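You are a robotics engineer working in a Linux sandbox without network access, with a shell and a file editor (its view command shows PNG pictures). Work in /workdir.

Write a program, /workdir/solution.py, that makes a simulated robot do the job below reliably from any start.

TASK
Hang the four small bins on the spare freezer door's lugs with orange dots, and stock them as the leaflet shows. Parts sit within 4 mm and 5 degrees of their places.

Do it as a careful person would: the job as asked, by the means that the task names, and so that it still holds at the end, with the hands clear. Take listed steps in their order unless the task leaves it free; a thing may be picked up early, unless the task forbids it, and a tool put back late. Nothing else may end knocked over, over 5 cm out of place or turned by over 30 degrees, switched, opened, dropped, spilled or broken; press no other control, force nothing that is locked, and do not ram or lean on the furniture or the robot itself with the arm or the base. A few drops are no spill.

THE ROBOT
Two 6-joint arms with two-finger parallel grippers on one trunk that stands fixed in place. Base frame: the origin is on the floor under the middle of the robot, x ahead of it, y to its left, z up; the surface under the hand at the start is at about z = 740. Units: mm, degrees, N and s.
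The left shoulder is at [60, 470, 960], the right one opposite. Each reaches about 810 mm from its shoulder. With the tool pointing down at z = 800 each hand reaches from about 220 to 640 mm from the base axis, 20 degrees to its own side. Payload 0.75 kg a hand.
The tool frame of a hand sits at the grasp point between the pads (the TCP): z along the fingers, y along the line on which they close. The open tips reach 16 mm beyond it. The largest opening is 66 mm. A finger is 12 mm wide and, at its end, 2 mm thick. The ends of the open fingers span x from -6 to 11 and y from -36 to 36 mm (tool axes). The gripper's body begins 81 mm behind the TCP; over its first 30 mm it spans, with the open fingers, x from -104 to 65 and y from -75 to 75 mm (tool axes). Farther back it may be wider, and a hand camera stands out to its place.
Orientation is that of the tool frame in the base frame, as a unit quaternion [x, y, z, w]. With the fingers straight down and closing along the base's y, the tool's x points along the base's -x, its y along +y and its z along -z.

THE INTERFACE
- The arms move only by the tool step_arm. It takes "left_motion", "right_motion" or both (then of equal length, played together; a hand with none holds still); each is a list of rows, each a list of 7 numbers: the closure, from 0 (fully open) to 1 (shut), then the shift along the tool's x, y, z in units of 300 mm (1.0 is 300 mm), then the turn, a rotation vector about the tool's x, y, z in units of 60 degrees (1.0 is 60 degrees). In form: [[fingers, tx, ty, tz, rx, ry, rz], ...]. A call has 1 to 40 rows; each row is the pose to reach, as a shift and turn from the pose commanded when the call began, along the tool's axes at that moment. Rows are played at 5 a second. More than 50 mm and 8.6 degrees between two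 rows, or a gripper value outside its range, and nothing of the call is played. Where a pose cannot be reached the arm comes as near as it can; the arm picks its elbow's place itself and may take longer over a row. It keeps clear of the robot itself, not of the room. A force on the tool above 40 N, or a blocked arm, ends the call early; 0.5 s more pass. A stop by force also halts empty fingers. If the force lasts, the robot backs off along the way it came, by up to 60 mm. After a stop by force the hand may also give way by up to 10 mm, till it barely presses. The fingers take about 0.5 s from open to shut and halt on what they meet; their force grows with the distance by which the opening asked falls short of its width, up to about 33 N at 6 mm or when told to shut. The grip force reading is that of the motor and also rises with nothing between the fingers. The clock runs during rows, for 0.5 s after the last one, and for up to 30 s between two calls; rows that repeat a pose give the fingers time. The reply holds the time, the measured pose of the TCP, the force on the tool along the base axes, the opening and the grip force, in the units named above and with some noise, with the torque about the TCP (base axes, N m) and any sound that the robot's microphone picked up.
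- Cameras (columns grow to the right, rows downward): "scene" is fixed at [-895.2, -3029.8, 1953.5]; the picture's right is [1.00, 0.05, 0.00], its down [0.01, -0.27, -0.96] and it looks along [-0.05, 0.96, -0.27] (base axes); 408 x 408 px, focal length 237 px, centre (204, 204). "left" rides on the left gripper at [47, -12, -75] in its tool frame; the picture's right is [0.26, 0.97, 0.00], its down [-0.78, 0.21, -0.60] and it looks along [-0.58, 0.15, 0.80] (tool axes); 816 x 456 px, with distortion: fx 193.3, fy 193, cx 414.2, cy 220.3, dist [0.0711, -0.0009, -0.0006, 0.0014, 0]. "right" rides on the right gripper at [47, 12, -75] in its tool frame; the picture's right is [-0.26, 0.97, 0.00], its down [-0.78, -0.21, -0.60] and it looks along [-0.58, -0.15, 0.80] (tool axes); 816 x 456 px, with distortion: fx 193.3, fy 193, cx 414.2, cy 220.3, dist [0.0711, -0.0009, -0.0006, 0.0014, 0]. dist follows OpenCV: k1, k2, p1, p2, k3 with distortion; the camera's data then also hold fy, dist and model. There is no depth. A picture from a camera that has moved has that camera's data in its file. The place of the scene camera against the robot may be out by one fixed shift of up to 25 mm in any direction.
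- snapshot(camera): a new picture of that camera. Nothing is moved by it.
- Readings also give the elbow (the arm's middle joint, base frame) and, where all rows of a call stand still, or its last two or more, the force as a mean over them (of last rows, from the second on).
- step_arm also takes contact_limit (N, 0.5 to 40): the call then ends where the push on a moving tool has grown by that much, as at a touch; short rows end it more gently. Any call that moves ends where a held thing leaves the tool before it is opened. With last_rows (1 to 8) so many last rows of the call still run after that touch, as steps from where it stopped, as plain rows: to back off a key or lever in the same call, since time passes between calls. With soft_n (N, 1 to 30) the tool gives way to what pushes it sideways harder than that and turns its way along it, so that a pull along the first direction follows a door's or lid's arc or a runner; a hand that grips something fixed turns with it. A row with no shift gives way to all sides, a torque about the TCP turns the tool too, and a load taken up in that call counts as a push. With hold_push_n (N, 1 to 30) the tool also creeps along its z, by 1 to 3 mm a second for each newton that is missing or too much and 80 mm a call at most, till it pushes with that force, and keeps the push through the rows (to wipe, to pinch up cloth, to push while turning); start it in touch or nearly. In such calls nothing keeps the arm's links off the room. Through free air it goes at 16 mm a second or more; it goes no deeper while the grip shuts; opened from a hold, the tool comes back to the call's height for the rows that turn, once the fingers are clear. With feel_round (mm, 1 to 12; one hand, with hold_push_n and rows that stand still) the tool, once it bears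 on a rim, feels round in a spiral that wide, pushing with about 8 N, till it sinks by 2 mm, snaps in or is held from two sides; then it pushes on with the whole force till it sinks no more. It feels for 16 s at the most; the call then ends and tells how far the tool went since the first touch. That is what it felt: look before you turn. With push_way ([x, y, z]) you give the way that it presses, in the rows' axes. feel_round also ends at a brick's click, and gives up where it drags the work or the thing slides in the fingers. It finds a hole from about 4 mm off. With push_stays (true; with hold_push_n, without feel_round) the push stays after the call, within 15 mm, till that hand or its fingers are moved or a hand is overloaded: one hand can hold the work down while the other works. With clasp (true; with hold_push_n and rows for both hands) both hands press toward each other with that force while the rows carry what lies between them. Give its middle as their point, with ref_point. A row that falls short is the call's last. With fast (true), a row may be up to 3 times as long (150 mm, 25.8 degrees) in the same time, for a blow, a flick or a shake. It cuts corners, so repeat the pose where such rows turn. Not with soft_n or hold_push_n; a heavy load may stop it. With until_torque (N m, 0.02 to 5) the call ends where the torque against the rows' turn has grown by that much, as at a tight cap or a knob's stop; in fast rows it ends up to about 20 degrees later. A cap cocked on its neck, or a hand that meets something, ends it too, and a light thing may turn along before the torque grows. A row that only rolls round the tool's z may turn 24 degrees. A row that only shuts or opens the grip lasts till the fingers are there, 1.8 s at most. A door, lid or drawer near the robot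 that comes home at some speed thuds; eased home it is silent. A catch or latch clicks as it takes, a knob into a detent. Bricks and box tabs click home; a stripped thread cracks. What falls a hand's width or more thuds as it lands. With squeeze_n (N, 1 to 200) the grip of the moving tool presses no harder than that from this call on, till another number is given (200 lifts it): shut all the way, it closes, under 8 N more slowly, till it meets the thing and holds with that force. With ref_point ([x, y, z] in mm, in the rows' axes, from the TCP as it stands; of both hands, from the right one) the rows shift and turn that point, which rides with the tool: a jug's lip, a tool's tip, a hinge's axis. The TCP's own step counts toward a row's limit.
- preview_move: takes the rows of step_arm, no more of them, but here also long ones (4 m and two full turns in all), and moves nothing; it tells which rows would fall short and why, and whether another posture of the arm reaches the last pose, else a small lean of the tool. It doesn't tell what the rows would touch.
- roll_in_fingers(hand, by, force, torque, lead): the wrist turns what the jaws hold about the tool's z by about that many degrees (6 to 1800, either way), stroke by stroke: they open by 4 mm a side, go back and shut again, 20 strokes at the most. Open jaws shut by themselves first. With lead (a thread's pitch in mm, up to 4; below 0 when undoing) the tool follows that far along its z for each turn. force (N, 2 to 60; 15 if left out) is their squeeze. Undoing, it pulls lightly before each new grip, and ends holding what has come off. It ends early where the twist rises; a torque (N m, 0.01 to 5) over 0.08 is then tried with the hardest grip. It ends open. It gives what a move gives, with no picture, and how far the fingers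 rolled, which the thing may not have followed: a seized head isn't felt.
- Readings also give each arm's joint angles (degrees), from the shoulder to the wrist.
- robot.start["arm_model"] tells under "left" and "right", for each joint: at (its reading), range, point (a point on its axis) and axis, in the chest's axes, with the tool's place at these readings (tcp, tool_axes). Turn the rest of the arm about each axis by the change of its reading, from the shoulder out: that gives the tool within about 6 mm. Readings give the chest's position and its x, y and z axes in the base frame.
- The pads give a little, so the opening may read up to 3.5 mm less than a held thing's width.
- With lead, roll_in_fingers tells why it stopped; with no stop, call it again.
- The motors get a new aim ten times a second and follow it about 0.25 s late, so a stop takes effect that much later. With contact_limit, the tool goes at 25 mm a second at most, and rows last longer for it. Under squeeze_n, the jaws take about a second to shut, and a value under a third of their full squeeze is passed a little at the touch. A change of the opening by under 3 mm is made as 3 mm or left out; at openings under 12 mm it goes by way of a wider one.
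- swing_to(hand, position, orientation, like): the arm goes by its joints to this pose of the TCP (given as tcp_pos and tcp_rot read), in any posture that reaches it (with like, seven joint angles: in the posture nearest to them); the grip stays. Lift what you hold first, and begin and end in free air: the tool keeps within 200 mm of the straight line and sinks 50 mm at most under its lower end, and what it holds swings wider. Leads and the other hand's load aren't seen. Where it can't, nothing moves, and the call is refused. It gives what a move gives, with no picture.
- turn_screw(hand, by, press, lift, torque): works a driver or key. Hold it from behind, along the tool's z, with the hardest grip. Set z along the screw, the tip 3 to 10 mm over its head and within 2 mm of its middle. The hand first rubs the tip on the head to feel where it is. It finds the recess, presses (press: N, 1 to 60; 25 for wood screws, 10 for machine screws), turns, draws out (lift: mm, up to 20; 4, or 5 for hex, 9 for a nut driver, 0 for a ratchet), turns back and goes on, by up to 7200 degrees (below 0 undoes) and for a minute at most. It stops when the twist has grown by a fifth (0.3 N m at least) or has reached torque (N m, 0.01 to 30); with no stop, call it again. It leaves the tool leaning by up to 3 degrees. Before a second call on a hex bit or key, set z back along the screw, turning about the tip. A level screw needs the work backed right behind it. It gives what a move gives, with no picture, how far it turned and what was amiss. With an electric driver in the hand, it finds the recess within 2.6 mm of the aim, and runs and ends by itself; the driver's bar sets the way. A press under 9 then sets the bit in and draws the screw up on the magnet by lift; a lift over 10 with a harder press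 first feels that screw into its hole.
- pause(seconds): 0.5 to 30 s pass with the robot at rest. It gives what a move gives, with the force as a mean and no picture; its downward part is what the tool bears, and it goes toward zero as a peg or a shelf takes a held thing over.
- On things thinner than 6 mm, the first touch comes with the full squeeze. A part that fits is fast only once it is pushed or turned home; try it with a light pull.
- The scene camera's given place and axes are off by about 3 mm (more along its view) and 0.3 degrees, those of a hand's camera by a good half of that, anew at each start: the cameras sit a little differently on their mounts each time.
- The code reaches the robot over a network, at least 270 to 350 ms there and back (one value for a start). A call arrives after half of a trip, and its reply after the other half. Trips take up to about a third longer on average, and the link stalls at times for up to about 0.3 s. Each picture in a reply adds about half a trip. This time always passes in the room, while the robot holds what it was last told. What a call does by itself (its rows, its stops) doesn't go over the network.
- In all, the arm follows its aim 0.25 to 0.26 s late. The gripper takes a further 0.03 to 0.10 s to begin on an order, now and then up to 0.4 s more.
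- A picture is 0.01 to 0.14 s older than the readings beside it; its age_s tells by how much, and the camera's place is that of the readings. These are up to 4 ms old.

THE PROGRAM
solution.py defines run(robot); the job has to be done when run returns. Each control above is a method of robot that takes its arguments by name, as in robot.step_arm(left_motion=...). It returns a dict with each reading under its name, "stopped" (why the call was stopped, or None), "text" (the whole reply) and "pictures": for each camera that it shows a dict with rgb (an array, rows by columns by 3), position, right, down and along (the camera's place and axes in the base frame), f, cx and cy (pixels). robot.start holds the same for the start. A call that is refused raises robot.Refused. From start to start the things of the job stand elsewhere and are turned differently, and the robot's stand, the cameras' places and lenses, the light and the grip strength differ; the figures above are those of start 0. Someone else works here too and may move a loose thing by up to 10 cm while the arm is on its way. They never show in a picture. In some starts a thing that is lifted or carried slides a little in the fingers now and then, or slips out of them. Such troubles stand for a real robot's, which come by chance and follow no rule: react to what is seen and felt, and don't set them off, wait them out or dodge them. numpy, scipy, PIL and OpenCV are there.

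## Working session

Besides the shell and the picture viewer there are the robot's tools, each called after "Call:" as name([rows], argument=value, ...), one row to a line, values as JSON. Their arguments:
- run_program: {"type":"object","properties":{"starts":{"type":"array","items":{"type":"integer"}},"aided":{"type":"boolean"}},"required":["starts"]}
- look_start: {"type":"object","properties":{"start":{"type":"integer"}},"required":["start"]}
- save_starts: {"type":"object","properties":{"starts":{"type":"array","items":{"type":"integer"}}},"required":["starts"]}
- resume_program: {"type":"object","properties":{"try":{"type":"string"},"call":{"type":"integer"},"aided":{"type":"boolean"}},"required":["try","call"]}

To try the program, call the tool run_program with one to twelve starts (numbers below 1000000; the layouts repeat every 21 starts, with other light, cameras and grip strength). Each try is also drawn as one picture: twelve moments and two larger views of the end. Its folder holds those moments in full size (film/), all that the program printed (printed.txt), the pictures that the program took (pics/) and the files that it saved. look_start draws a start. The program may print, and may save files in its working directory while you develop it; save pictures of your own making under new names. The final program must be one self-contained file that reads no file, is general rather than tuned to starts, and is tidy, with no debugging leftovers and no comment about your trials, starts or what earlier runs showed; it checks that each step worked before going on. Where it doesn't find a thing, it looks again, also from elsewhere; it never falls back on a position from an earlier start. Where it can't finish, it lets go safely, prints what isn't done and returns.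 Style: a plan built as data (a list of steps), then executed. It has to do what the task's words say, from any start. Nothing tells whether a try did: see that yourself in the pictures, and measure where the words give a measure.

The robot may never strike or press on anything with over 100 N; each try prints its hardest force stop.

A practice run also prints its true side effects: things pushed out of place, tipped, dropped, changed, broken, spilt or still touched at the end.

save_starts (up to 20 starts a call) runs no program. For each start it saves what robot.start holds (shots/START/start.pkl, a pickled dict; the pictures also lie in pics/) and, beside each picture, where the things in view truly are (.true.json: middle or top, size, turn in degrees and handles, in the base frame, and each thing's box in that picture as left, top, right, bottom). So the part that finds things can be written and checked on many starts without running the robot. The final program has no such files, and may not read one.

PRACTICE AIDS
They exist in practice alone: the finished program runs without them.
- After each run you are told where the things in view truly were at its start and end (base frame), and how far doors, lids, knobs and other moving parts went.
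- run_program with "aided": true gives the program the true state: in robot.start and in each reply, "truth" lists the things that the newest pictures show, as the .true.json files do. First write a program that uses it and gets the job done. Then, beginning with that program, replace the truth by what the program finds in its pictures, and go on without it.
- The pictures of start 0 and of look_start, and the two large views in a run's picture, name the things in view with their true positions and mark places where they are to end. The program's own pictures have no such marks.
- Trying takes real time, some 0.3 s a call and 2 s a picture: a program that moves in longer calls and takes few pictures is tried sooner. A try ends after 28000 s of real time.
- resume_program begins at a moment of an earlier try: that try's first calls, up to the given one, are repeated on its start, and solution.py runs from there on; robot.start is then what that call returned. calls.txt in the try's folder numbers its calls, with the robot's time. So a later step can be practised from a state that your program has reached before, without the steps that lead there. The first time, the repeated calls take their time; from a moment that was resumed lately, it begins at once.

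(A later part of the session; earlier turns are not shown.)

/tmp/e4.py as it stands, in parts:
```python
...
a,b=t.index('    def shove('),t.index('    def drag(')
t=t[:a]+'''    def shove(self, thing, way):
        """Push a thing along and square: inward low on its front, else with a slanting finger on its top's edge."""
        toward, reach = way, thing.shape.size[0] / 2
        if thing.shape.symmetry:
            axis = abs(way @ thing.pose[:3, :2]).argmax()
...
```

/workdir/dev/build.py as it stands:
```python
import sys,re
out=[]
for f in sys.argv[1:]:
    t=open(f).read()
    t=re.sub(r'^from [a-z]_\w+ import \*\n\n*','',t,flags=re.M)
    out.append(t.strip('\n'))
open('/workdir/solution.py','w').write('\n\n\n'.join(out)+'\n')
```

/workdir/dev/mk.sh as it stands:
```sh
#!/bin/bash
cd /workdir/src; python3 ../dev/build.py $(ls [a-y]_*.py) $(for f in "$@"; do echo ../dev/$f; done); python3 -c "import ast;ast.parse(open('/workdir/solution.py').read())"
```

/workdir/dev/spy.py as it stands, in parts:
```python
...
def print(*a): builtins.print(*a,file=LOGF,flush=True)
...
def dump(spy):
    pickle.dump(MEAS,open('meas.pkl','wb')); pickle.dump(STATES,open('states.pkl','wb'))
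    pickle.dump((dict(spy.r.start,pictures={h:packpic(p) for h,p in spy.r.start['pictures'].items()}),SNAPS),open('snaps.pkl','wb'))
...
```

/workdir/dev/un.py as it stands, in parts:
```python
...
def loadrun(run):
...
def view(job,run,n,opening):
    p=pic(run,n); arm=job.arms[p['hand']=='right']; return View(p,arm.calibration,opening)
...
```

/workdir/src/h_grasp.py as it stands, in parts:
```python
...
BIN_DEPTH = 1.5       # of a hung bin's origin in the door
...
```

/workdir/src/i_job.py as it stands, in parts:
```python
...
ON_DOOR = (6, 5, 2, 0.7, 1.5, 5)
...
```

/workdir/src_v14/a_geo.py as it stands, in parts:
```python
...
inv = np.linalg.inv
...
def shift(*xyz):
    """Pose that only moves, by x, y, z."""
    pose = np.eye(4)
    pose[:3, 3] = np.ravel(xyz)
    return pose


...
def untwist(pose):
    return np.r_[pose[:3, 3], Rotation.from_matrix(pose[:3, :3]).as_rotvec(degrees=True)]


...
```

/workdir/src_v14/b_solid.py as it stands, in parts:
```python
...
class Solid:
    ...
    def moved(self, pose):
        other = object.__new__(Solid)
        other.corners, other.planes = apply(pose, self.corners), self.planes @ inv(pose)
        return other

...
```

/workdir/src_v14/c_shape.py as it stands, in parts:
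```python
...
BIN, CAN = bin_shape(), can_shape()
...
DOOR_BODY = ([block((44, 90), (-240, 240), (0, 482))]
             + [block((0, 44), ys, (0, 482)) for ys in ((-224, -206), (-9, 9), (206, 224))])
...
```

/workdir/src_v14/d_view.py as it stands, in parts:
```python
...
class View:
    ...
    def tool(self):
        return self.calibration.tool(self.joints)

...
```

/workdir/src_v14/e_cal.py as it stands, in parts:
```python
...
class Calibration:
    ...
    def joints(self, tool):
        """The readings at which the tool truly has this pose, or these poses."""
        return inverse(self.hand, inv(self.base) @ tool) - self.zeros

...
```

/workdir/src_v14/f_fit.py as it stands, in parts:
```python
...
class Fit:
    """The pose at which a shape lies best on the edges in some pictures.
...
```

```bash
cd /workdir/dev; ./mk.sh; cp ../solution.py ../sol_final_v2.py; python3 -m pyflakes ../solution.py; wc ../solution.py; head -30 ../solution.py
```

```text
 1849 11975 94019 ../solution.py
"""Hang four bins on the dotted lugs of a freezer door, and stock them as the leaflet shows.

The hand cameras calibrate both arms on the door's orange dots, and find the loose things by laying their
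outlines on the pictures. Each step of PLAN (at the end) is then worked on until a look shows that it is done.
"""
import collections
import contextlib
import copy
import functools
import itertools
import weakref

import cv2
import numpy as np
from scipy.optimize import least_squares
from scipy.sparse.csgraph import dijkstra
from scipy.spatial import ConvexHull
from scipy.spatial.transform import Rotation

inv = np.linalg.inv
norm = np.linalg.norm
UP = np.array([0.0, 0, 1])


class Trouble(Exception):
    """A step did not work."""


# ---------------------------------------------------------------- geometry
python3.13: No module named pyflakes
```

Call:
run_program(starts=[57,58,59,60,61,62])

```text
start 57: the program ran to its end; ended at 2349 s after 946 calls; force stops 0; side effects: none; picture: runs/055_start57/film.png
truly, at the start (base frame, mm): small door bin middle [397.0, 451.0, 774.0], turned -90.0 degrees; small door bin middle [397.0, 239.0, 774.0], turned -90.0 degrees; small door bin middle [503.0, 451.0, 774.0], turned -90.0 degrees; small door bin middle [503.0, 239.0, 774.0], turned -90.0 degrees; peach nectar can middle [397.0, 37.0, 793.0], turned 97.0 degrees; peach nectar can middle [386.0, -56.0, 793.0], turned -84.0 degrees; lemon ice carton middle [421.0, -236.0, 790.0], turned 93.0 degrees; lemon ice carton middle [488.0, -214.0, 790.0], turned -91.0 degrees; freeze pop box middle [486.0, -40.0, 793.0], turned -87.0 degrees; blue t-shirt middle [490.0, -495.0, 779.0], its own corners (two of the hem, then the upper outer ends) [[409.0, -490.0, 746.0], [485.0, -472.0, 745.0], [506.0, -593.0, 745.0], [429.0, -422.0, 747.0]], the middle of its top edge [582.0, -548.0, 746.0], 17% lying open; white tub middle [481.0, -505.0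, 777.0], turned -90.0 degrees
truly, at the end (base frame, mm): small door bin middle [628.0, 11.0, 1047.0], turned -90.0 degrees; small door bin middle [628.0, 9.0, 867.0], turned -90.0 degrees; small door bin middle [629.0, 224.0, 1002.0], turned -90.0 degrees; small door bin middle [629.0, 223.0, 822.0], turned -90.0 degrees; peach nectar can middle [627.0, 224.0, 845.0], turned 115.0 degrees; peach nectar can middle [629.0, 281.0, 845.0], turned -29.0 degrees; peach nectar can middle [629.0, 166.0, 845.0], turned 145.0 degrees; lemon ice carton middle [629.0, -34.0, 887.0], turned 88.0 degrees; lemon ice carton middle [627.0, 53.0, 887.0], turned 90.0 degrees; freeze pop box middle [627.0, 224.0, 1025.0], turned -90.0 degrees; blue t-shirt middle [490.0, -495.0, 779.0], its own corners (two of the hem, then the upper outer ends) [[409.0, -490.0, 746.0], [485.0, -472.0, 745.0], [506.0, -593.0, 745.0], [429.0, -422.0, 747.0]], the middle of its top edge [582.0, -548.0, 746.0], 17% lying open; white tub middle [481.0, -505.0, 777.0], turned -90.0 degrees; bin tray middle [451.0, 345.0, 747.0], turned -90.0 degrees
truly, parts that move: white pizza box left side turns from 90 (shut) to 0 (open) degrees: 0 at the start, 0 to 0 on the way, 0 at the end
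To hang the lower right bin: the left arm was stopped: stopped in row 6 (left hand): the held thing left the tool; the commanded pose is now the measured one.
To stand the right carton in the lower right bin: the left arm cannot go straight to its goal.
To stand the right carton in the lower right bin: the left arm cannot go straight to its goal.
To hang the upper left bin: the bin has moved.
All bins are hung and stocked.

start 58: the program ran to its end; ended at 1561 s after 624 calls; force stops 0; side effects: none; picture: runs/055_start58/film.png
truly, at the start (base frame, mm): small door bin middle [391.0, 443.0, 774.0], turned -89.0 degrees; small door bin middle [394.0, 231.0, 774.0], turned -89.0 degrees; small door bin middle [497.0, 445.0, 774.0], turned -89.0 degrees; small door bin middle [500.0, 233.0, 774.0], turned -89.0 degrees; peach nectar can middle [429.0, 34.0, 793.0], turned -173.0 degrees; peach nectar can middle [399.0, -49.0, 793.0], turned -85.0 degrees; peach nectar can middle [499.0, -242.0, 793.0], turned 113.0 degrees; lemon ice carton middle [389.0, -233.0, 790.0], turned 84.0 degrees; lemon ice carton middle [616.0, -211.0, 786.0], turned -44.0 degrees; freeze pop box middle [499.0, -35.0, 793.0], turned -88.0 degrees; blue t-shirt middle [490.0, -495.0, 779.0], its own corners (two of the hem, then the upper outer ends) [[409.0, -490.0, 746.0], [485.0, -472.0, 745.0], [506.0, -593.0, 745.0], [429.0, -422.0, 747.0]], the middle of its top edge [582.0, -548.0, 746.0], 17% lying open; white tub middle [481.0, -505.0, 777.0], turned -90.0 degrees
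truly, at the end (base frame, mm): small door bin middle [628.0, 9.0, 1047.0], turned -90.0 degrees; small door bin middle [627.0, 7.0, 867.0], turned -90.0 degrees; small door bin middle [627.0, 223.0, 1002.0], turned -90.0 degrees; small door bin middle [627.0, 224.0, 822.0], turned -90.0 degrees; peach nectar can middle [627.0, 223.0, 845.0], turned -148.0 degrees; peach nectar can middle [628.0, 167.0, 845.0], turned 152.0 degrees; lemon ice carton middle [628.0, 50.0, 887.0], turned 89.0 degrees; lemon ice carton middle [627.0, -34.0, 887.0], turned -91.0 degrees; freeze pop box middle [629.0, 223.0, 1025.0], turned -90.0 degrees; blue t-shirt middle [490.0, -495.0, 779.0], its own corners (two of the hem, then the upper outer ends) [[409.0, -490.0, 746.0], [485.0, -472.0, 745.0], [506.0, -593.0, 745.0], [429.0, -422.0, 747.0]], the middle of its top edge [582.0, -548.0, 746.0], 17% lying open; white tub middle [481.0, -505.0, 777.0], turned -90.0 degrees; bin tray middle [446.0, 338.0, 747.0], turned -89.0 degrees
truly, parts that move: white pizza box left side turns from 90 (shut) to 0 (open) degrees: 0 at the start, 0 to 0 on the way, 0 at the end
To hang the lower right bin: the bin is not where it should be.
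To stand the right carton in the lower right bin: the carton sits badly in the fingers.
To hang the upper right bin: the left arm was stopped: stopped in row 8 (left hand): the held thing left the tool; the commanded pose is now the measured one.
All bins are hung and stocked.

start 59: the program ran to its end; ended at 2768 s after 1133 calls; force stops 1, the hardest at 40 N; side effects: none; picture: runs/055_start59/film.png
truly, at the start (base frame, mm): small door bin middle [397.0, 451.0, 774.0], turned -90.0 degrees; small door bin middle [397.0, 239.0, 774.0], turned -90.0 degrees; small door bin middle [503.0, 451.0, 774.0], turned -90.0 degrees; small door bin middle [503.0, 239.0, 774.0], turned -90.0 degrees; peach nectar can middle [399.0, 35.0, 793.0], turned -110.0 degrees; peach nectar can middle [399.0, -49.0, 793.0], turned -85.0 degrees; peach nectar can middle [399.0, -133.0, 793.0], turned -60.0 degrees; lemon ice carton middle [427.0, -227.0, 790.0], turned -60.0 degrees; lemon ice carton middle [462.0, -307.0, 786.0], turned 180.0 degrees; freeze pop box middle [499.0, -35.0, 793.0], turned -88.0 degrees; blue t-shirt middle [490.0, -495.0, 779.0], its own corners (two of the hem, then the upper outer ends) [[409.0, -490.0, 746.0], [485.0, -472.0, 745.0], [506.0, -593.0, 745.0], [429.0, -422.0, 747.0]], the middle of its top edge [582.0, -548.0, 746.0], 17% lying open; white tub middle [481.0, -505.0, 777.0], turned -90.0 degrees
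truly, at the end (base frame, mm): small door bin middle [630.0, 12.0, 1047.0], turned -91.0 degrees; small door bin middle [630.0, 12.0, 867.0], turned -91.0 degrees; small door bin middle [634.0, 225.0, 1002.0], turned -91.0 degrees; lemon ice carton middle [628.0, -27.0, 887.0], turned -92.0 degrees; freeze pop box middle [626.0, 223.0, 1029.0], turned 89.0 degrees; blue t-shirt middle [490.0, -495.0, 779.0], its own corners (two of the hem, then the upper outer ends) [[409.0, -490.0, 746.0], [485.0, -472.0, 745.0], [506.0, -593.0, 745.0], [429.0, -422.0, 747.0]], the middle of its top edge [582.0, -548.0, 746.0], 17% lying open; white tub middle [481.0, -505.0, 777.0], turned -90.0 degrees; bin tray middle [451.0, 345.0, 747.0], turned -90.0 degrees
To stand the right carton in the lower right bin: no fingertip reaches the carton.
To stand the right carton in the lower right bin: no fingertip reaches the carton.
To stand the right carton in the lower right bin: no fingertip reaches the carton.
To stand the right carton in the lower right bin: no fingertip reaches the carton.
To stand the box in the upper left bin: the left arm was stopped: stopped in row 3 (left hand): the force on the tool passed its limit at 40 N (the readings are from after the stop); the commanded pose is now the measured one.
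To stand the box in the upper left bin: the box sits badly in the fingers.
To stand the box in the upper left bin: the left arm was stopped: stopped in row 4 (left hand): the held thing left the tool; the commanded pose is now the measured one.
To stand the box in the upper left bin: no loose box is in sight.
To stand the box in the upper left bin: no loose box is in sight.
To stand the box in the upper left bin: no loose box is in sight.
To stand the box in the upper left bin: no loose box is in sight.
To stand the box in the upper left bin: no loose box is in sight.
To stand the box in the upper left bin: no loose box is in sight.
Giving up: could not stand the box in the upper left bin.
Not done: stand the box in the upper left bin.

start 60: the program ran to its end; ended at 1456 s after 614 calls; force stops 0; side effects: none; picture: runs/055_start60/film.png
truly, at the start (base frame, mm): small door bin middle [397.0, 451.0, 774.0], turned -90.0 degrees; small door bin middle [397.0, 239.0, 774.0], turned -90.0 degrees; small door bin middle [503.0, 451.0, 774.0], turned -90.0 degrees; small door bin middle [503.0, 239.0, 774.0], turned -90.0 degrees; peach nectar can middle [394.0, 16.0, 793.0], turned -109.0 degrees; peach nectar can middle [395.0, -68.0, 793.0], turned -84.0 degrees; peach nectar can middle [377.0, -147.0, 793.0], turned 117.0 degrees; lemon ice carton middle [397.0, -252.0, 790.0], turned -86.0 degrees; lemon ice carton middle [491.0, -196.0, 790.0], turned -63.0 degrees; freeze pop box middle [495.0, -53.0, 793.0], turned -87.0 degrees; blue t-shirt middle [490.0, -495.0, 779.0], its own corners (two of the hem, then the upper outer ends) [[409.0, -490.0, 746.0], [485.0, -472.0, 745.0], [506.0, -593.0, 745.0], [429.0, -422.0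, 747.0]], the middle of its top edge [582.0, -548.0, 746.0], 17% lying open; white tub middle [481.0, -505.0, 777.0], turned -90.0 degrees; spare freezer door middle [685.0, 116.0, 981.0], turned -90.0 degrees
truly, at the end (base frame, mm): small door bin middle [627.0, 9.0, 1047.0], turned -90.0 degrees; small door bin middle [627.0, 7.0, 867.0], turned -90.0 degrees; small door bin middle [627.0, 221.0, 1002.0], turned -90.0 degrees; small door bin middle [627.0, 221.0, 822.0], turned -90.0 degrees; peach nectar can middle [627.0, 279.0, 845.0], turned -79.0 degrees; peach nectar can middle [628.0, 221.0, 845.0], turned -33.0 degrees; peach nectar can middle [629.0, 166.0, 845.0], turned 148.0 degrees; lemon ice carton middle [628.0, -33.0, 887.0], turned 89.0 degrees; lemon ice carton middle [627.0, 52.0, 887.0], turned -90.0 degrees; freeze pop box middle [628.0, 222.0, 1025.0], turned -90.0 degrees; blue t-shirt middle [490.0, -495.0, 779.0], its own corners (two of the hem, then the upper outer ends) [[409.0, -490.0, 746.0], [485.0, -472.0, 745.0], [506.0, -593.0, 745.0], [429.0, -422.0, 747.0]], the middle of its top edge [582.0, -548.0, 746.0], 17% lying open; white tub middle [481.0, -505.0, 777.0], turned -90.0 degrees; bin tray middle [451.0, 345.0, 747.0], turned -90.0 degrees
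All bins are hung and stocked.

start 61: the program ran to its end; ended at 1850 s after 744 calls; force stops 0; side effects: none; picture: runs/055_start61/film.png
truly, at the start (base frame, mm): small door bin middle [397.0, 451.0, 774.0], turned -90.0 degrees; small door bin middle [397.0, 239.0, 774.0], turned -90.0 degrees; small door bin middle [503.0, 451.0, 774.0], turned -90.0 degrees; small door bin middle [503.0, 239.0, 774.0], turned -90.0 degrees; peach nectar can middle [396.0, 27.0, 793.0], turned 92.0 degrees; peach nectar can middle [384.0, -57.0, 793.0], turned -84.0 degrees; peach nectar can middle [385.0, -141.0, 793.0], turned -59.0 degrees; lemon ice carton middle [386.0, -241.0, 790.0], turned -86.0 degrees; lemon ice carton middle [610.0, -214.0, 786.0], turned 33.0 degrees; freeze pop box middle [484.0, -41.0, 793.0], turned -87.0 degrees; blue t-shirt middle [490.0, -495.0, 779.0], its own corners (two of the hem, then the upper outer ends) [[409.0, -490.0, 746.0], [485.0, -472.0, 745.0], [506.0, -593.0, 745.0], [429.0, -422.0, 747.0]], the middle of its top edge [582.0, -548.0, 746.0], 17% lying open; white tub middle [481.0, -505.0, 777.0], turned -90.0 degrees
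truly, at the end (base frame, mm): small door bin middle [628.0, 8.0, 1047.0], turned -90.0 degrees; small door bin middle [627.0, 7.0, 867.0], turned -90.0 degrees; small door bin middle [627.0, 222.0, 1002.0], turned -90.0 degrees; small door bin middle [627.0, 223.0, 822.0], turned -90.0 degrees; peach nectar can middle [627.0, 223.0, 845.0], turned 115.0 degrees; peach nectar can middle [627.0, 280.0, 845.0], turned -31.0 degrees; peach nectar can middle [627.0, 165.0, 845.0], turned -27.0 degrees; lemon ice carton middle [626.0, 50.0, 887.0], turned -88.0 degrees; lemon ice carton middle [628.0, -37.0, 887.0], turned 89.0 degrees; freeze pop box middle [627.0, 221.0, 1025.0], turned -89.0 degrees; blue t-shirt middle [490.0, -495.0, 779.0], its own corners (two of the hem, then the upper outer ends) [[409.0, -490.0, 746.0], [485.0, -472.0, 745.0], [506.0, -593.0, 745.0], [429.0, -422.0, 747.0]], the middle of its top edge [582.0, -548.0, 746.0], 17% lying open; white tub middle [481.0, -505.0, 777.0], turned -90.0 degrees; bin tray middle [451.0, 345.0, 747.0], turned -90.0 degrees
truly, parts that move: white pizza box lid turns from 90 (shut) to 0 (open) degrees: 0 at the start, 0 to 0 on the way, 0 at the end; white pizza box left side turns from 90 (shut) to 0 (open) degrees: 0 at the start, 0 to 0 on the way, 0 at the end
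To stand the right carton in the lower right bin: the carton sits badly in the fingers.
To hang the upper right bin: the left arm was stopped: stopped in row 8 (left hand): the held thing left the tool; the commanded pose is now the measured one.
All bins are hung and stocked.

start 62: the program ran to its end; ended at 1817 s after 673 calls; force stops 0; side effects: none; picture: runs/055_start62/film.png
truly, at the start (base frame, mm): small door bin middle [397.0, 451.0, 774.0], turned -90.0 degrees; small door bin middle [397.0, 239.0, 774.0], turned -90.0 degrees; small door bin middle [503.0, 451.0, 774.0], turned -90.0 degrees; small door bin middle [503.0, 239.0, 774.0], turned -90.0 degrees; peach nectar can middle [428.0, 45.0, 793.0], turned 89.0 degrees; peach nectar can middle [399.0, -49.0, 793.0], turned -85.0 degrees; peach nectar can middle [399.0, -133.0, 793.0], turned -60.0 degrees; lemon ice carton middle [474.0, -314.0, 786.0], turned 175.0 degrees; lemon ice carton middle [478.0, -224.0, 790.0], turned -54.0 degrees; freeze pop box middle [499.0, -35.0, 793.0], turned -88.0 degrees; blue t-shirt middle [490.0, -495.0, 779.0], its own corners (two of the hem, then the upper outer ends) [[409.0, -490.0, 746.0], [485.0, -472.0, 745.0], [506.0, -593.0, 745.0], [429.0, -422.0, 747.0]], the middle of its top edge [582.0, -548.0, 746.0], 17% lying open; white tub middle [481.0, -505.0, 777.0], turned -90.0 degrees
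truly, at the end (base frame, mm): small door bin middle [397.0, 451.0, 774.0], turned -90.0 degrees; small door bin middle [627.0, 8.0, 867.0], turned -90.0 degrees; small door bin middle [503.0, 451.0, 774.0], turned -90.0 degrees; lemon ice carton middle [629.0, 49.0, 887.0], turned -89.0 degrees; lemon ice carton middle [395.0, -214.0, 771.0], turned -61.0 degrees; freeze pop box middle [499.0, -35.0, 793.0], turned -88.0 degrees; blue t-shirt middle [490.0, -495.0, 779.0], its own corners (two of the hem, then the upper outer ends) [[409.0, -490.0, 746.0], [485.0, -472.0, 745.0], [506.0, -593.0, 745.0], [429.0, -422.0, 747.0]], the middle of its top edge [582.0, -548.0, 746.0], 17% lying open; white tub middle [481.0, -505.0, 777.0], turned -90.0 degrees; bin tray middle [451.0, 345.0, 747.0], turned -90.0 degrees
truly, parts that move: white pizza box left side turns from 90 (shut) to 0 (open) degrees: 0 at the start, 0 to 0 on the way, 0 at the end
To stand the left carton in the lower right bin: the right arm was stopped: stopped in row 9 (right hand): the held thing left the tool; the commanded pose is now the measured one.
To stand the right carton in the lower right bin: no loose carton is in sight.
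To stand the right carton in the lower right bin: no loose carton is in sight.
To stand the right carton in the lower right bin: no loose carton is in sight.
To stand the right carton in the lower right bin: no loose carton is in sight.
To stand the right carton in the lower right bin: no loose carton is in sight.
To stand the right carton in the lower right bin: no loose carton is in sight.
Giving up: could not stand the right carton in the lower right bin.
Not done: stand the right carton in the lower right bin; hang the upper left bin; hang the upper right bin; stand the box in the upper left bin.
```

```bash
cd /workdir; for r in runs/055*; do echo $r $(stat -c %y $r/solution.py | cut -c12-19) $(stat -c %y $r/film.png | cut -c12-19) $(ls -t $r/pics | tail -1); done; for r in runs/054* runs/050*; do echo $r $(stat -c %y $r/solution.py | cut -c12-19) $(stat -c %y $r/film.png | cut -c12-19) $(tail -1 $r/calls.txt); done; cat dev/mont.py; ls runs/055_start59/pics/*.png | sed 's/.*\///; s/_\(.\).*/\1/' | tr '\n' ' '; grep -v "step_arm$\|snapshot$" runs/055_start59/calls.txt | head; grep -v "step_arm$\|snapshot$" runs/055_start62/calls.txt | head
```

```text
runs/055_start57 00:12:03 00:00:00 997_left.png
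runs/055_start58 00:12:02 00:00:00 679_left.png
runs/055_start59 00:12:35 00:00:00 998_right.png
runs/055_start60 00:12:01 00:00:00 669_left.png
runs/055_start61 00:12:37 00:00:00 804_left.png
runs/055_start62 00:12:02 00:00:00 731_right.png
runs/054_start18 23:12:36 00:00:00 668 1671.0 s step_arm
runs/054_start20 23:12:11 00:00:00 641 1601.3 s step_arm
runs/054_start22 23:12:35 00:00:00 825 2049.0 s step_arm
runs/054_start24 23:12:11 00:00:00 702 1656.6 s step_arm
runs/054_start25 23:12:10 00:00:00 607 1499.5 s step_arm
runs/054_start49 23:12:38 00:00:00 578 1395.7 s step_arm
runs/054_start50 23:12:12 00:00:00 719 1726.8 s step_arm
runs/054_start52 23:12:37 00:00:00 639 1541.3 s step_arm
runs/050_start20 21:35:41 00:00:00 685 1725.5 s step_arm
runs/050_start42 21:35:11 00:00:00 762 1912.2 s step_arm
runs/050_start44 21:36:14 00:00:00 627 1606.9 s step_arm
runs/050_start48 21:35:12 00:00:00 603 1486.8 s step_arm
runs/050_start49 21:35:41 00:00:00 738 1911.3 s step_arm
runs/050_start50 21:36:16 00:00:00 592 1463.5 s step_arm
runs/050_start51 21:35:41 00:00:00 691 1712.2 s step_arm
runs/050_start52 21:35:12 00:00:00 569 1413.4 s step_arm
runs/050_start53 21:35:11 00:00:00 485 1210.6 s step_arm
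runs/050_start54 21:36:15 00:00:00 613 1478.6 s step_arm
runs/050_start55 21:36:16 00:00:00 592 1436.9 s step_arm
runs/050_start56 21:35:41 00:00:00 620 1483.2 s step_arm
import sys,cv2,numpy as np,glob
run=sys.argv[1]; ims=[]
for n in sys.argv[2:]:
    f=[f for f in glob.glob(f'/workdir/runs/{run}/pics/{int(n):03d}_*.png')][0]
    im=cv2.imread(f); cv2.putText(im,f.split('/')[-1],(5,20),0,0.7,(0,255,255),2); ims.append(im)
while len(ims)%2: ims.append(0*ims[0])
cv2.imwrite('/workdir/pics/m.png',np.vstack([np.hstack(ims[i:i+2]) for i in range(0,len(ims),2)]))
000l 000r 000s 005l 008l 010l 013l 016l 018l 021l 024l 027l 029l 032l 034l 041r 044r 046r 049r 051r 054r 056r 059r 061r 064r 066r 069r 071r 077l 084l 086l 090l 095l 098l 1000r 1002r 1004r 1007l 1009l 1011l 1014r 1016r 1018r 1020r 1023l 1025l 1027l 1030r 1032r 1034r 1036r 1040l 1042l 1044l 1047r 1049r 1051r 1053r 1056l 1058l 1060l 1063r 1065r 1067r 1069r 1072l 1074l 1076l 1079r 1081r 1083r 1085r 1089l 1091l 1093l 1096r 1098r 109l 1100r 1102r 1105l 1107l 1109l 1112r 1114r 1116r 1118r 1121l 1123l 1125l 1128r 1130r 1132r 1134r 1137l 1139l 113l 1141l 1145r 1147r 1149r 1151r 1154l 1156l 1158l 1161r 1163r 1165r 1167r 1170l 1172l 1174l 1177r 1179r 117l 1181r 1183r 1186l 1188l 1190l 1193r 1195r 1197r 1200r 120l 123l 129l 133l 141l 146l 148l 151l 155l 163l 168l 172l 175l 177l 181l 184l 189l 193l 196l 201l 203l 205l 209l 212l 216l 220l 227l 236l 239l 244l 256l 260r 263r 271r 274r 281r 286l 289l 294l 297l 303l 310l 313l 323l 327l 331l 336l 338l 340l 342l 345l 347l 349l 351l 355l 359l 367l 369l 373l 377l 384l 386l 388l 390l 392l 396l 402r 405r 411r 414r 421r 427l 429l 433l 436l 446l 450l 453l 462l 465l 476l 479l 485r 493r 495r 497r 499r 503r 508l 510l 512l 517r 519r 521r 523r 527l 530l 532l 535l 544l 547l 552l 554l 557l 561l 565l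 573l 577l 579l 585l 587l 590l 597l 600l 602l 605l 607l 610l 620l 623l 632l 635l 637l 641l 644l 649l 655l 657l 668l 673l 678l 686l 696l 699l 710l 718l 730l 743l 747l 749l 751l 754r 756r 758r 760r 764l 766l 772l 776l 783l 790l 798l 808l 816l 822l 836l 840l 842l 844l 847r 849r 851r 853r 858l 862l 869l 872l 877l 883l 887l 895l 909l 911l 913l 916r 918r 920r 922r 925l 927l 929l 932r 934r 936r 938r 941l 944l 946l 949r 951r 953r 955r 958l 960l 962l 965r 967r 969r 971r 974l 976l 978l 981r 983r 985r 987r 991l 993l 995l 998r 1 0.9 s swing_to
28 64.7 s swing_to
665 1585.2 s swing_to
837 2013.9 s swing_to
1 0.9 s swing_to
28 63.4 s swing_to
248 613.0 s swing_to
```

Call:
save_starts(starts=[57,59,61,62])

```text
shots/57: start.pkl, pics/000_scene.true.json, pics/000_right.true.json, pics/000_left.true.json
shots/59: start.pkl, pics/000_scene.true.json, pics/000_right.true.json, pics/000_left.true.json
shots/61: start.pkl, pics/000_scene.true.json, pics/000_right.true.json, pics/000_left.true.json
shots/62: start.pkl, pics/000_scene.true.json, pics/000_right.true.json, pics/000_left.true.json
```

```bash
cd /workdir/dev; ls ../runs/055_start62/pics/*.png | sed 's/.*\///; s/_\(.\).*/\1/' | awk '$1+0>265 && $1+0<360' | tr '\n' ' '; sed -n 232,256p ../runs/055_start62/calls.txt | tr '\n' ';'; echo; sed -n 640,672p ../runs/055_start59/calls.txt | tr '\n' ';'; python3 mont.py 055_start59 668 673 678 686 696 699 710 718
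```

```text
267l 273l 276l 281r 283r 287r 296l 298l 300l 303r 305r 308r 310r 313l 315l 317l 321r 323r 325r 327r 331l 333l 335l 338r 340r 342r 344r 348r 350r 355r 358r 232 570.8 s snapshot;233 573.0 s step_arm;234 576.4 s step_arm;235 576.6 s snapshot;236 586.7 s step_arm;237 588.4 s step_arm;238 593.2 s step_arm;239 593.5 s snapshot;240 596.9 s step_arm;241 597.2 s snapshot;242 599.1 s step_arm;243 602.3 s step_arm;244 605.5 s step_arm;245 605.8 s snapshot;246 608.0 s step_arm;247 612.0 s step_arm;248 613.0 s swing_to;249 615.1 s step_arm;250 620.5 s step_arm;251 625.0 s step_arm;252 626.8 s step_arm;253 627.1 s snapshot;254 631.9 s step_arm;255 632.1 s snapshot;256 635.7 s step_arm;
640 1537.5 s snapshot;641 1539.9 s step_arm;642 1541.7 s step_arm;643 1543.8 s step_arm;644 1545.6 s step_arm;645 1547.7 s step_arm;646 1549.7 s step_arm;647 1551.7 s step_arm;648 1555.4 s step_arm;649 1557.2 s step_arm;650 1557.5 s snapshot;651 1559.8 s step_arm;652 1561.8 s step_arm;653 1563.9 s step_arm;654 1565.7 s step_arm;655 1567.7 s step_arm;656 1569.8 s step_arm;657 1571.8 s step_arm;658 1572.2 s snapshot;659 1574.5 s step_arm;660 1576.5 s step_arm;661 1578.5 s step_arm;662 1580.7 s step_arm;663 1582.7 s step_arm;664 1584.1 s step_arm;665 1585.2 s swing_to;666 1587.4 s step_arm;667 1596.2 s step_arm;668 1605.2 s step_arm;669 1607.2 s step_arm;670 1607.5 s snapshot;671 1614.2 s step_arm;672 1617.4 s step_arm;
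```

View /workdir/pics/m.png

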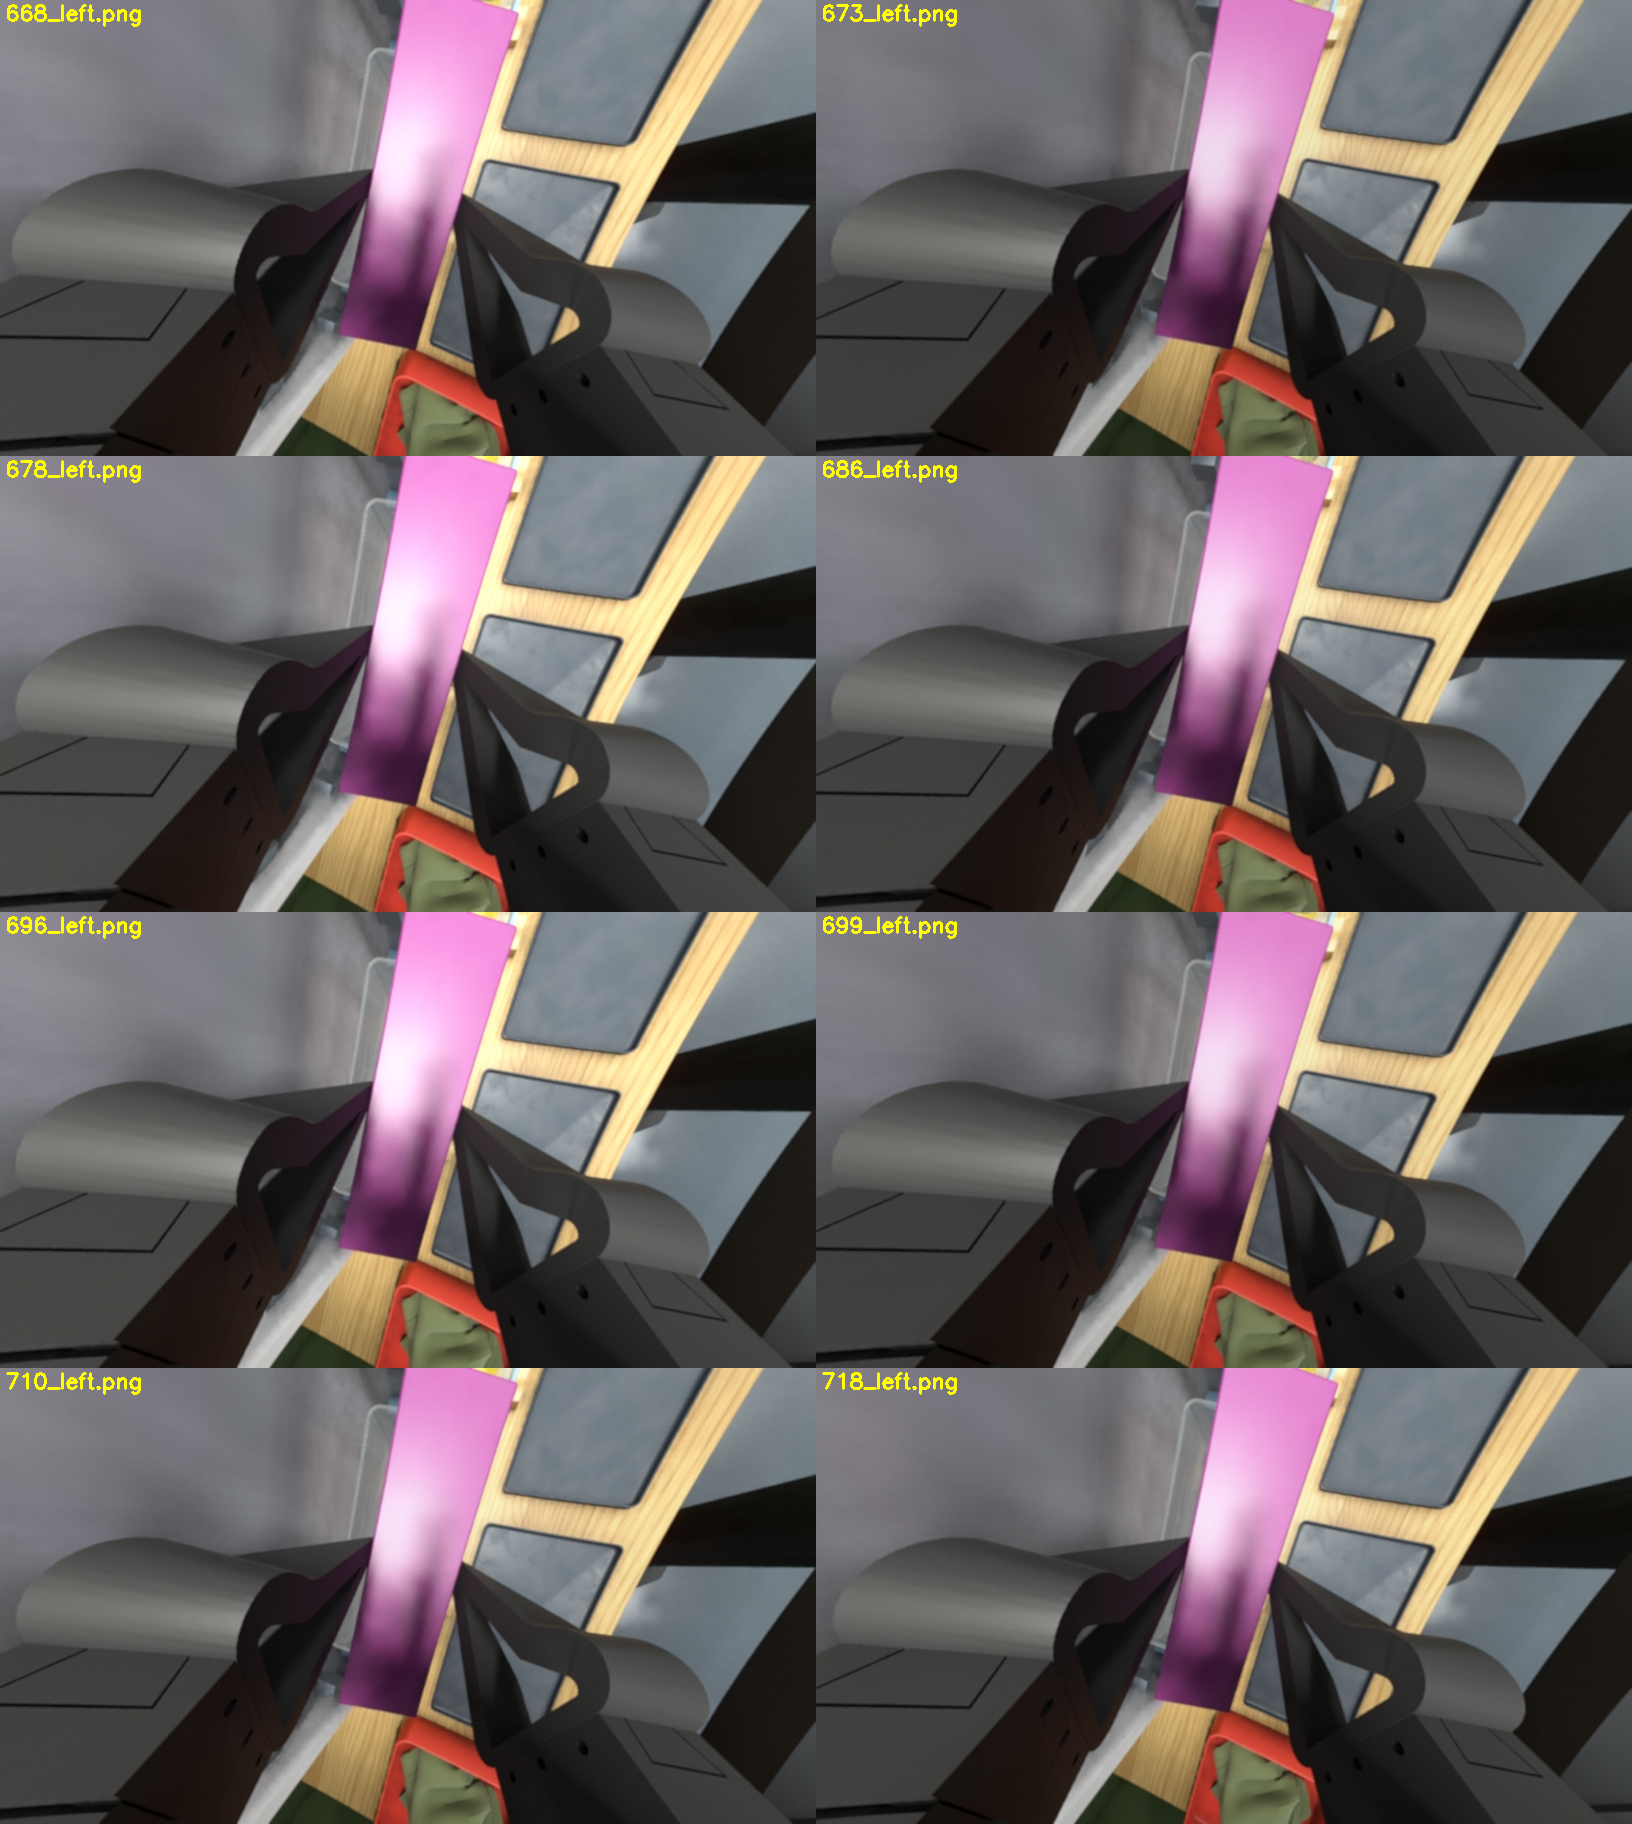

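```bash
cd /workdir/dev; cat > t55.py <<'E'
from un import *
run='055_start59'; job=loadrun(run); arm=job.arms[0]; print('door',job.door[:3,3],job.levels.tolist()); pickle.dump((job.door,[a.calibration.values for a in job.arms]),open('t55.pkl','wb'))
DB=[s.moved(job.door) for s in DOOR_BODY]; place=job.door@shift(BIN_DEPTH,107.5,95+4*45-44)
for n in 544,547,552,554,557,561,565,573,577,579,585,587,590,597,600,602,605,607,610,620,623,632,635,637,641,644,649,655,657,668,673,678,686,696,699,710,718,730,743:
    v=view(job,run,n,46. if n>640 else 12.); t=arm.calibration.tool(v.joints)
    f=Fit(BIN,place,[v],ON_DOOR,DB); g=inv(place)@f.pose
    print(n,'tool',t[:3,3],t[:3,2].round(2),'j',v.joints.round(),'| bin',untwist(g),f'e{f.edges:.2f} n{f.seen:.0f}' if f.edges>0.4 else '')
E
python3 t55.py | cut -c1-190; python3 mont.py 055_start59 573 632 641 644 649 655 657 730
```

```text
door [626. 108. 740.] [[0, 4], [1, 5]]
544 tool [469.5 135.6 850.7] [ 0.3  0.1 -0.9] j [  45.   35.   81.  -18.   56. -108.] | bin [0. 0. 0. 0. 0. 0.] 
547 tool [450.2 131.9 842.9] [ 0.6  0.2 -0.8] j [ 55.  33.  94. -50.  49. -74.] | bin [0. 0. 0. 0. 0. 0.] 
552 tool [480.1 142.2 804.6] [ 0.6  0.2 -0.8] j [ 51.  39.  92. -54.  45. -73.] | bin [0. 0. 0. 0. 0. 0.] 
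554 tool [480.5 142.9 827.4] [ 0.6  0.2 -0.8] j [ 51.  36.  92. -52.  47. -76.] | bin [0. 0. 0. 0. 0. 0.] 
557 tool [ 560.5  127.2 1051.7] [ 0.7  0.  -0.8] j [  43.   27.   63.  -31.   58. -130.] | bin [-1.2 -5.5  0.  -0.  -0.2  3.1] 
561 tool [ 584.4  127.7 1051.6] [ 0.7  0.  -0.7] j [  41.   31.   57.  -30.   58. -133.] | bin [-0.3 -2.6 -0.3  0.1  0.3 -2.6] 
565 tool [ 604.3  128.  1051.3] [ 0.7  0.  -0.7] j [  40.   35.   50.  -29.   60. -135.] | bin [-6.9 -3.7 -0.8  0.2  0.5  0.2] 
573 tool [ 577.1  124.9 1068.7] [ 0.7 -0.  -0.7] j [  42.   29.   56.  -29.   60. -133.] | bin [ 0.9 -2.7  0.5  0.  -1.6 -0.1] e0.79 n132
577 tool [352.1 358.  888.8] [ 0.6  0.  -0.8] j [ 34. -14. 152. -72.  19.  99.] | bin [0. 0. 0. 0. 0. 0.] 
579 tool [351.9 354.8 843.6] [ 0.6 -0.  -0.8] j [  34.   -2.  155. -109.   20.  138.] | bin [0. 0. 0. 0. 0. 0.] 
585 tool [385.6 355.5 804.4] [ 0.6  0.  -0.8] j [  29.   12.  149. -131.   22.  157.] | bin [0. 0. 0. 0. 0. 0.] 
587 tool [385.4 354.9 829. ] [ 0.6 -0.  -0.8] j [  29.    5.  149. -117.   18.  142.] | bin [0. 0. 0. 0. 0. 0.] 
590 tool [483.1 146.  833.7] [ 0.6  0.2 -0.8] j [ 50.  37.  89. -48.  50. 101.] | bin [ 2.2 -1.3 -0.1 -0.   0.1 -3.1] 
597 tool [458.9 131.9 842.5] [ 0.6  0.2 -0.8] j [ 54.  35.  91. -48.  52. 103.] | bin [ 1.9 -2.3  0.3  0.1 -0.1 -3.2] 
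600 tool [385.5 293.9 879.9] [ 0.8  0.3 -0.5] j [ 55.  12. 136. -81.  53. 141.] | bin [ 3.7 -2.9 -1.2  0.2  0.3 -1.3] 
602 tool [385.3 293.1 833.9] [ 0.8  0.3 -0.5] j [ 55.  21. 136. -87.  52. 152.] | bin [0. 0. 0. 0. 0. 0.] 
605 tool [427.  307.4 807.1] [ 0.8  0.3 -0.5] j [ 47.  28. 133. -98.  49. 157.] | bin [ 0.3 -1.3 -0.2  0.1  0.   0.7] 
607 tool [427.6 307.4 831.4] [ 0.8  0.3 -0.5] j [ 47.  23. 133. -95.  49. 151.] | bin [-2.6  3.2  0.7 -0.1  0.1  2.8] 
610 tool [ 565.5   85.2 1098.4] [ 0.8 -0.  -0.5] j [ 49.  29.  59. -47.  55.  62.] | bin [ 0.5 -2.3  0.9 -0.3 -2.3 -0.4] e0.85 n154
620 tool [ 592.    87.  1099.3] [ 0.8 -0.  -0.5] j [ 46.  33.  51. -44.  55.  57.] | bin [-0.8 -2.9  1.3 -0.3 -1.5 -0.2] e0.79 n122
623 tool [ 611.3   86.  1098.4] [ 0.8 -0.  -0.5] j [ 45.  38.  43. -42.  56.  53.] | bin [-4.1 -4.8  2.6 -0.2  0.2  0. ] e0.62 n88
632 tool [ 574.    86.  1108.2] [ 0.8 -0.  -0.5] j [ 48.  30.  55. -46.  55.  60.] | bin [-0.1 -3.4  1.8 -0.6 -2.3 -0.6] e0.85 n150
635 tool [485.2 -18.6 887.5] [ 0.2 -0.4 -0.9] j [ 46.  44.  59.  12.  47. 130.] | bin [0. 0. 0. 0. 0. 0.] 
637 tool [498.  -37.8 844.8] [ 0.2 -0.4 -0.9] j [ 47.  53.  50.  11.  47. 131.] | bin [0. 0. 0. 0. 0. 0.] 
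641 tool [497.4 -40.1 867.8] [ 0.2 -0.4 -0.9] j [ 47.  52.  48.  11.  50. 132.] | bin [0. 0. 0. 0. 0. 0.] 
644 tool [ 541.3  218.  1149.2] [ 0.4 -0.4 -0.8] j [ 22.  12.  65.  15.  65. 105.] | bin [ 0.  -1.2 -0.1 -0.   0.  -0.6] 
649 tool [ 600.5  217.9 1087.5] [ 0.3 -0.4 -0.8] j [ 19.  28.  51.  18.  69. 103.] | bin [-8.2 -1.   0.  -0.  -0.2  0.1] 
655 tool [ 603.   216.7 1077.3] [ 0.3 -0.4 -0.8] j [ 19.  29.  51.  19.  70. 103.] | bin [ 0.7 -2.  -0.2 -0.   0.1 -0.2] 
657 tool [ 602.1  217.5 1082.9] [ 0.3 -0.4 -0.8] j [ 19.  28.  51.  19.  70. 103.] | bin [ 0.4  0.   0.   0.   0.  -0.5] 
668 tool [ 601.7  216.7 1082.5] [ 0.3 -0.4 -0.8] j [ 18.  29.  49.  20.  71. 103.] | bin [ 1.8 -2.  -0.1 -0.   0.1 -0.1] 
673 tool [ 600.   218.7 1088.6] [ 0.3 -0.4 -0.8] j [ 19.  28.  50.  19.  71. 103.] | bin [0. 0. 0. 0. 0. 0.] 
678 tool [ 602.3  216.4 1077.6] [ 0.3 -0.4 -0.8] j [ 19.  29.  50.  19.  71. 103.] | bin [ 1.3  1.5 -0.1  0.   0.1 -0.2] 
686 tool [ 599.8  216.8 1086.8] [ 0.3 -0.4 -0.8] j [ 18.  29.  50.  20.  71. 102.] | bin [ 1.3 -1.3 -0.1 -0.   0.1 -0.2] 
696 tool [ 600.6  219.7 1084. ] [ 0.3 -0.4 -0.8] j [ 18.  29.  50.  20.  72. 102.] | bin [ 1.6 -1.6 -0.  -0.   0.  -0.2] 
699 tool [ 601.6  218.6 1085.1] [ 0.3 -0.4 -0.8] j [ 18.  29.  49.  20.  72. 103.] | bin [ 2.3 -1.4 -0.  -0.   0.1 -0.2] 
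710 tool [ 601.9  221.7 1080.7] [ 0.3 -0.4 -0.8] j [ 18.  29.  50.  20.  72. 102.] | bin [ 1.8 -1.9  0.  -0.   0.  -0.2] 
718 tool [ 603.6  222.9 1081.9] [ 0.3 -0.4 -0.9] j [ 18.  30.  47.  19.  74. 104.] | bin [ 1.6 -1.7  0.7 -0.  -0.1  0.9] 
730 tool [ 534.4  207.2 1165.4] [ 0.5 -0.4 -0.8] j [ 24.  11.  65.  15.  64. 104.] | bin [0. 0. 0. 0. 0. 0.] 
743 tool [497.2 257.1 898.4] [ 0.1 -0.5 -0.8] j [13. 22. 97. 38. 52. 81.] | bin [0. 0. 0. 0. 0. 0.] 
```

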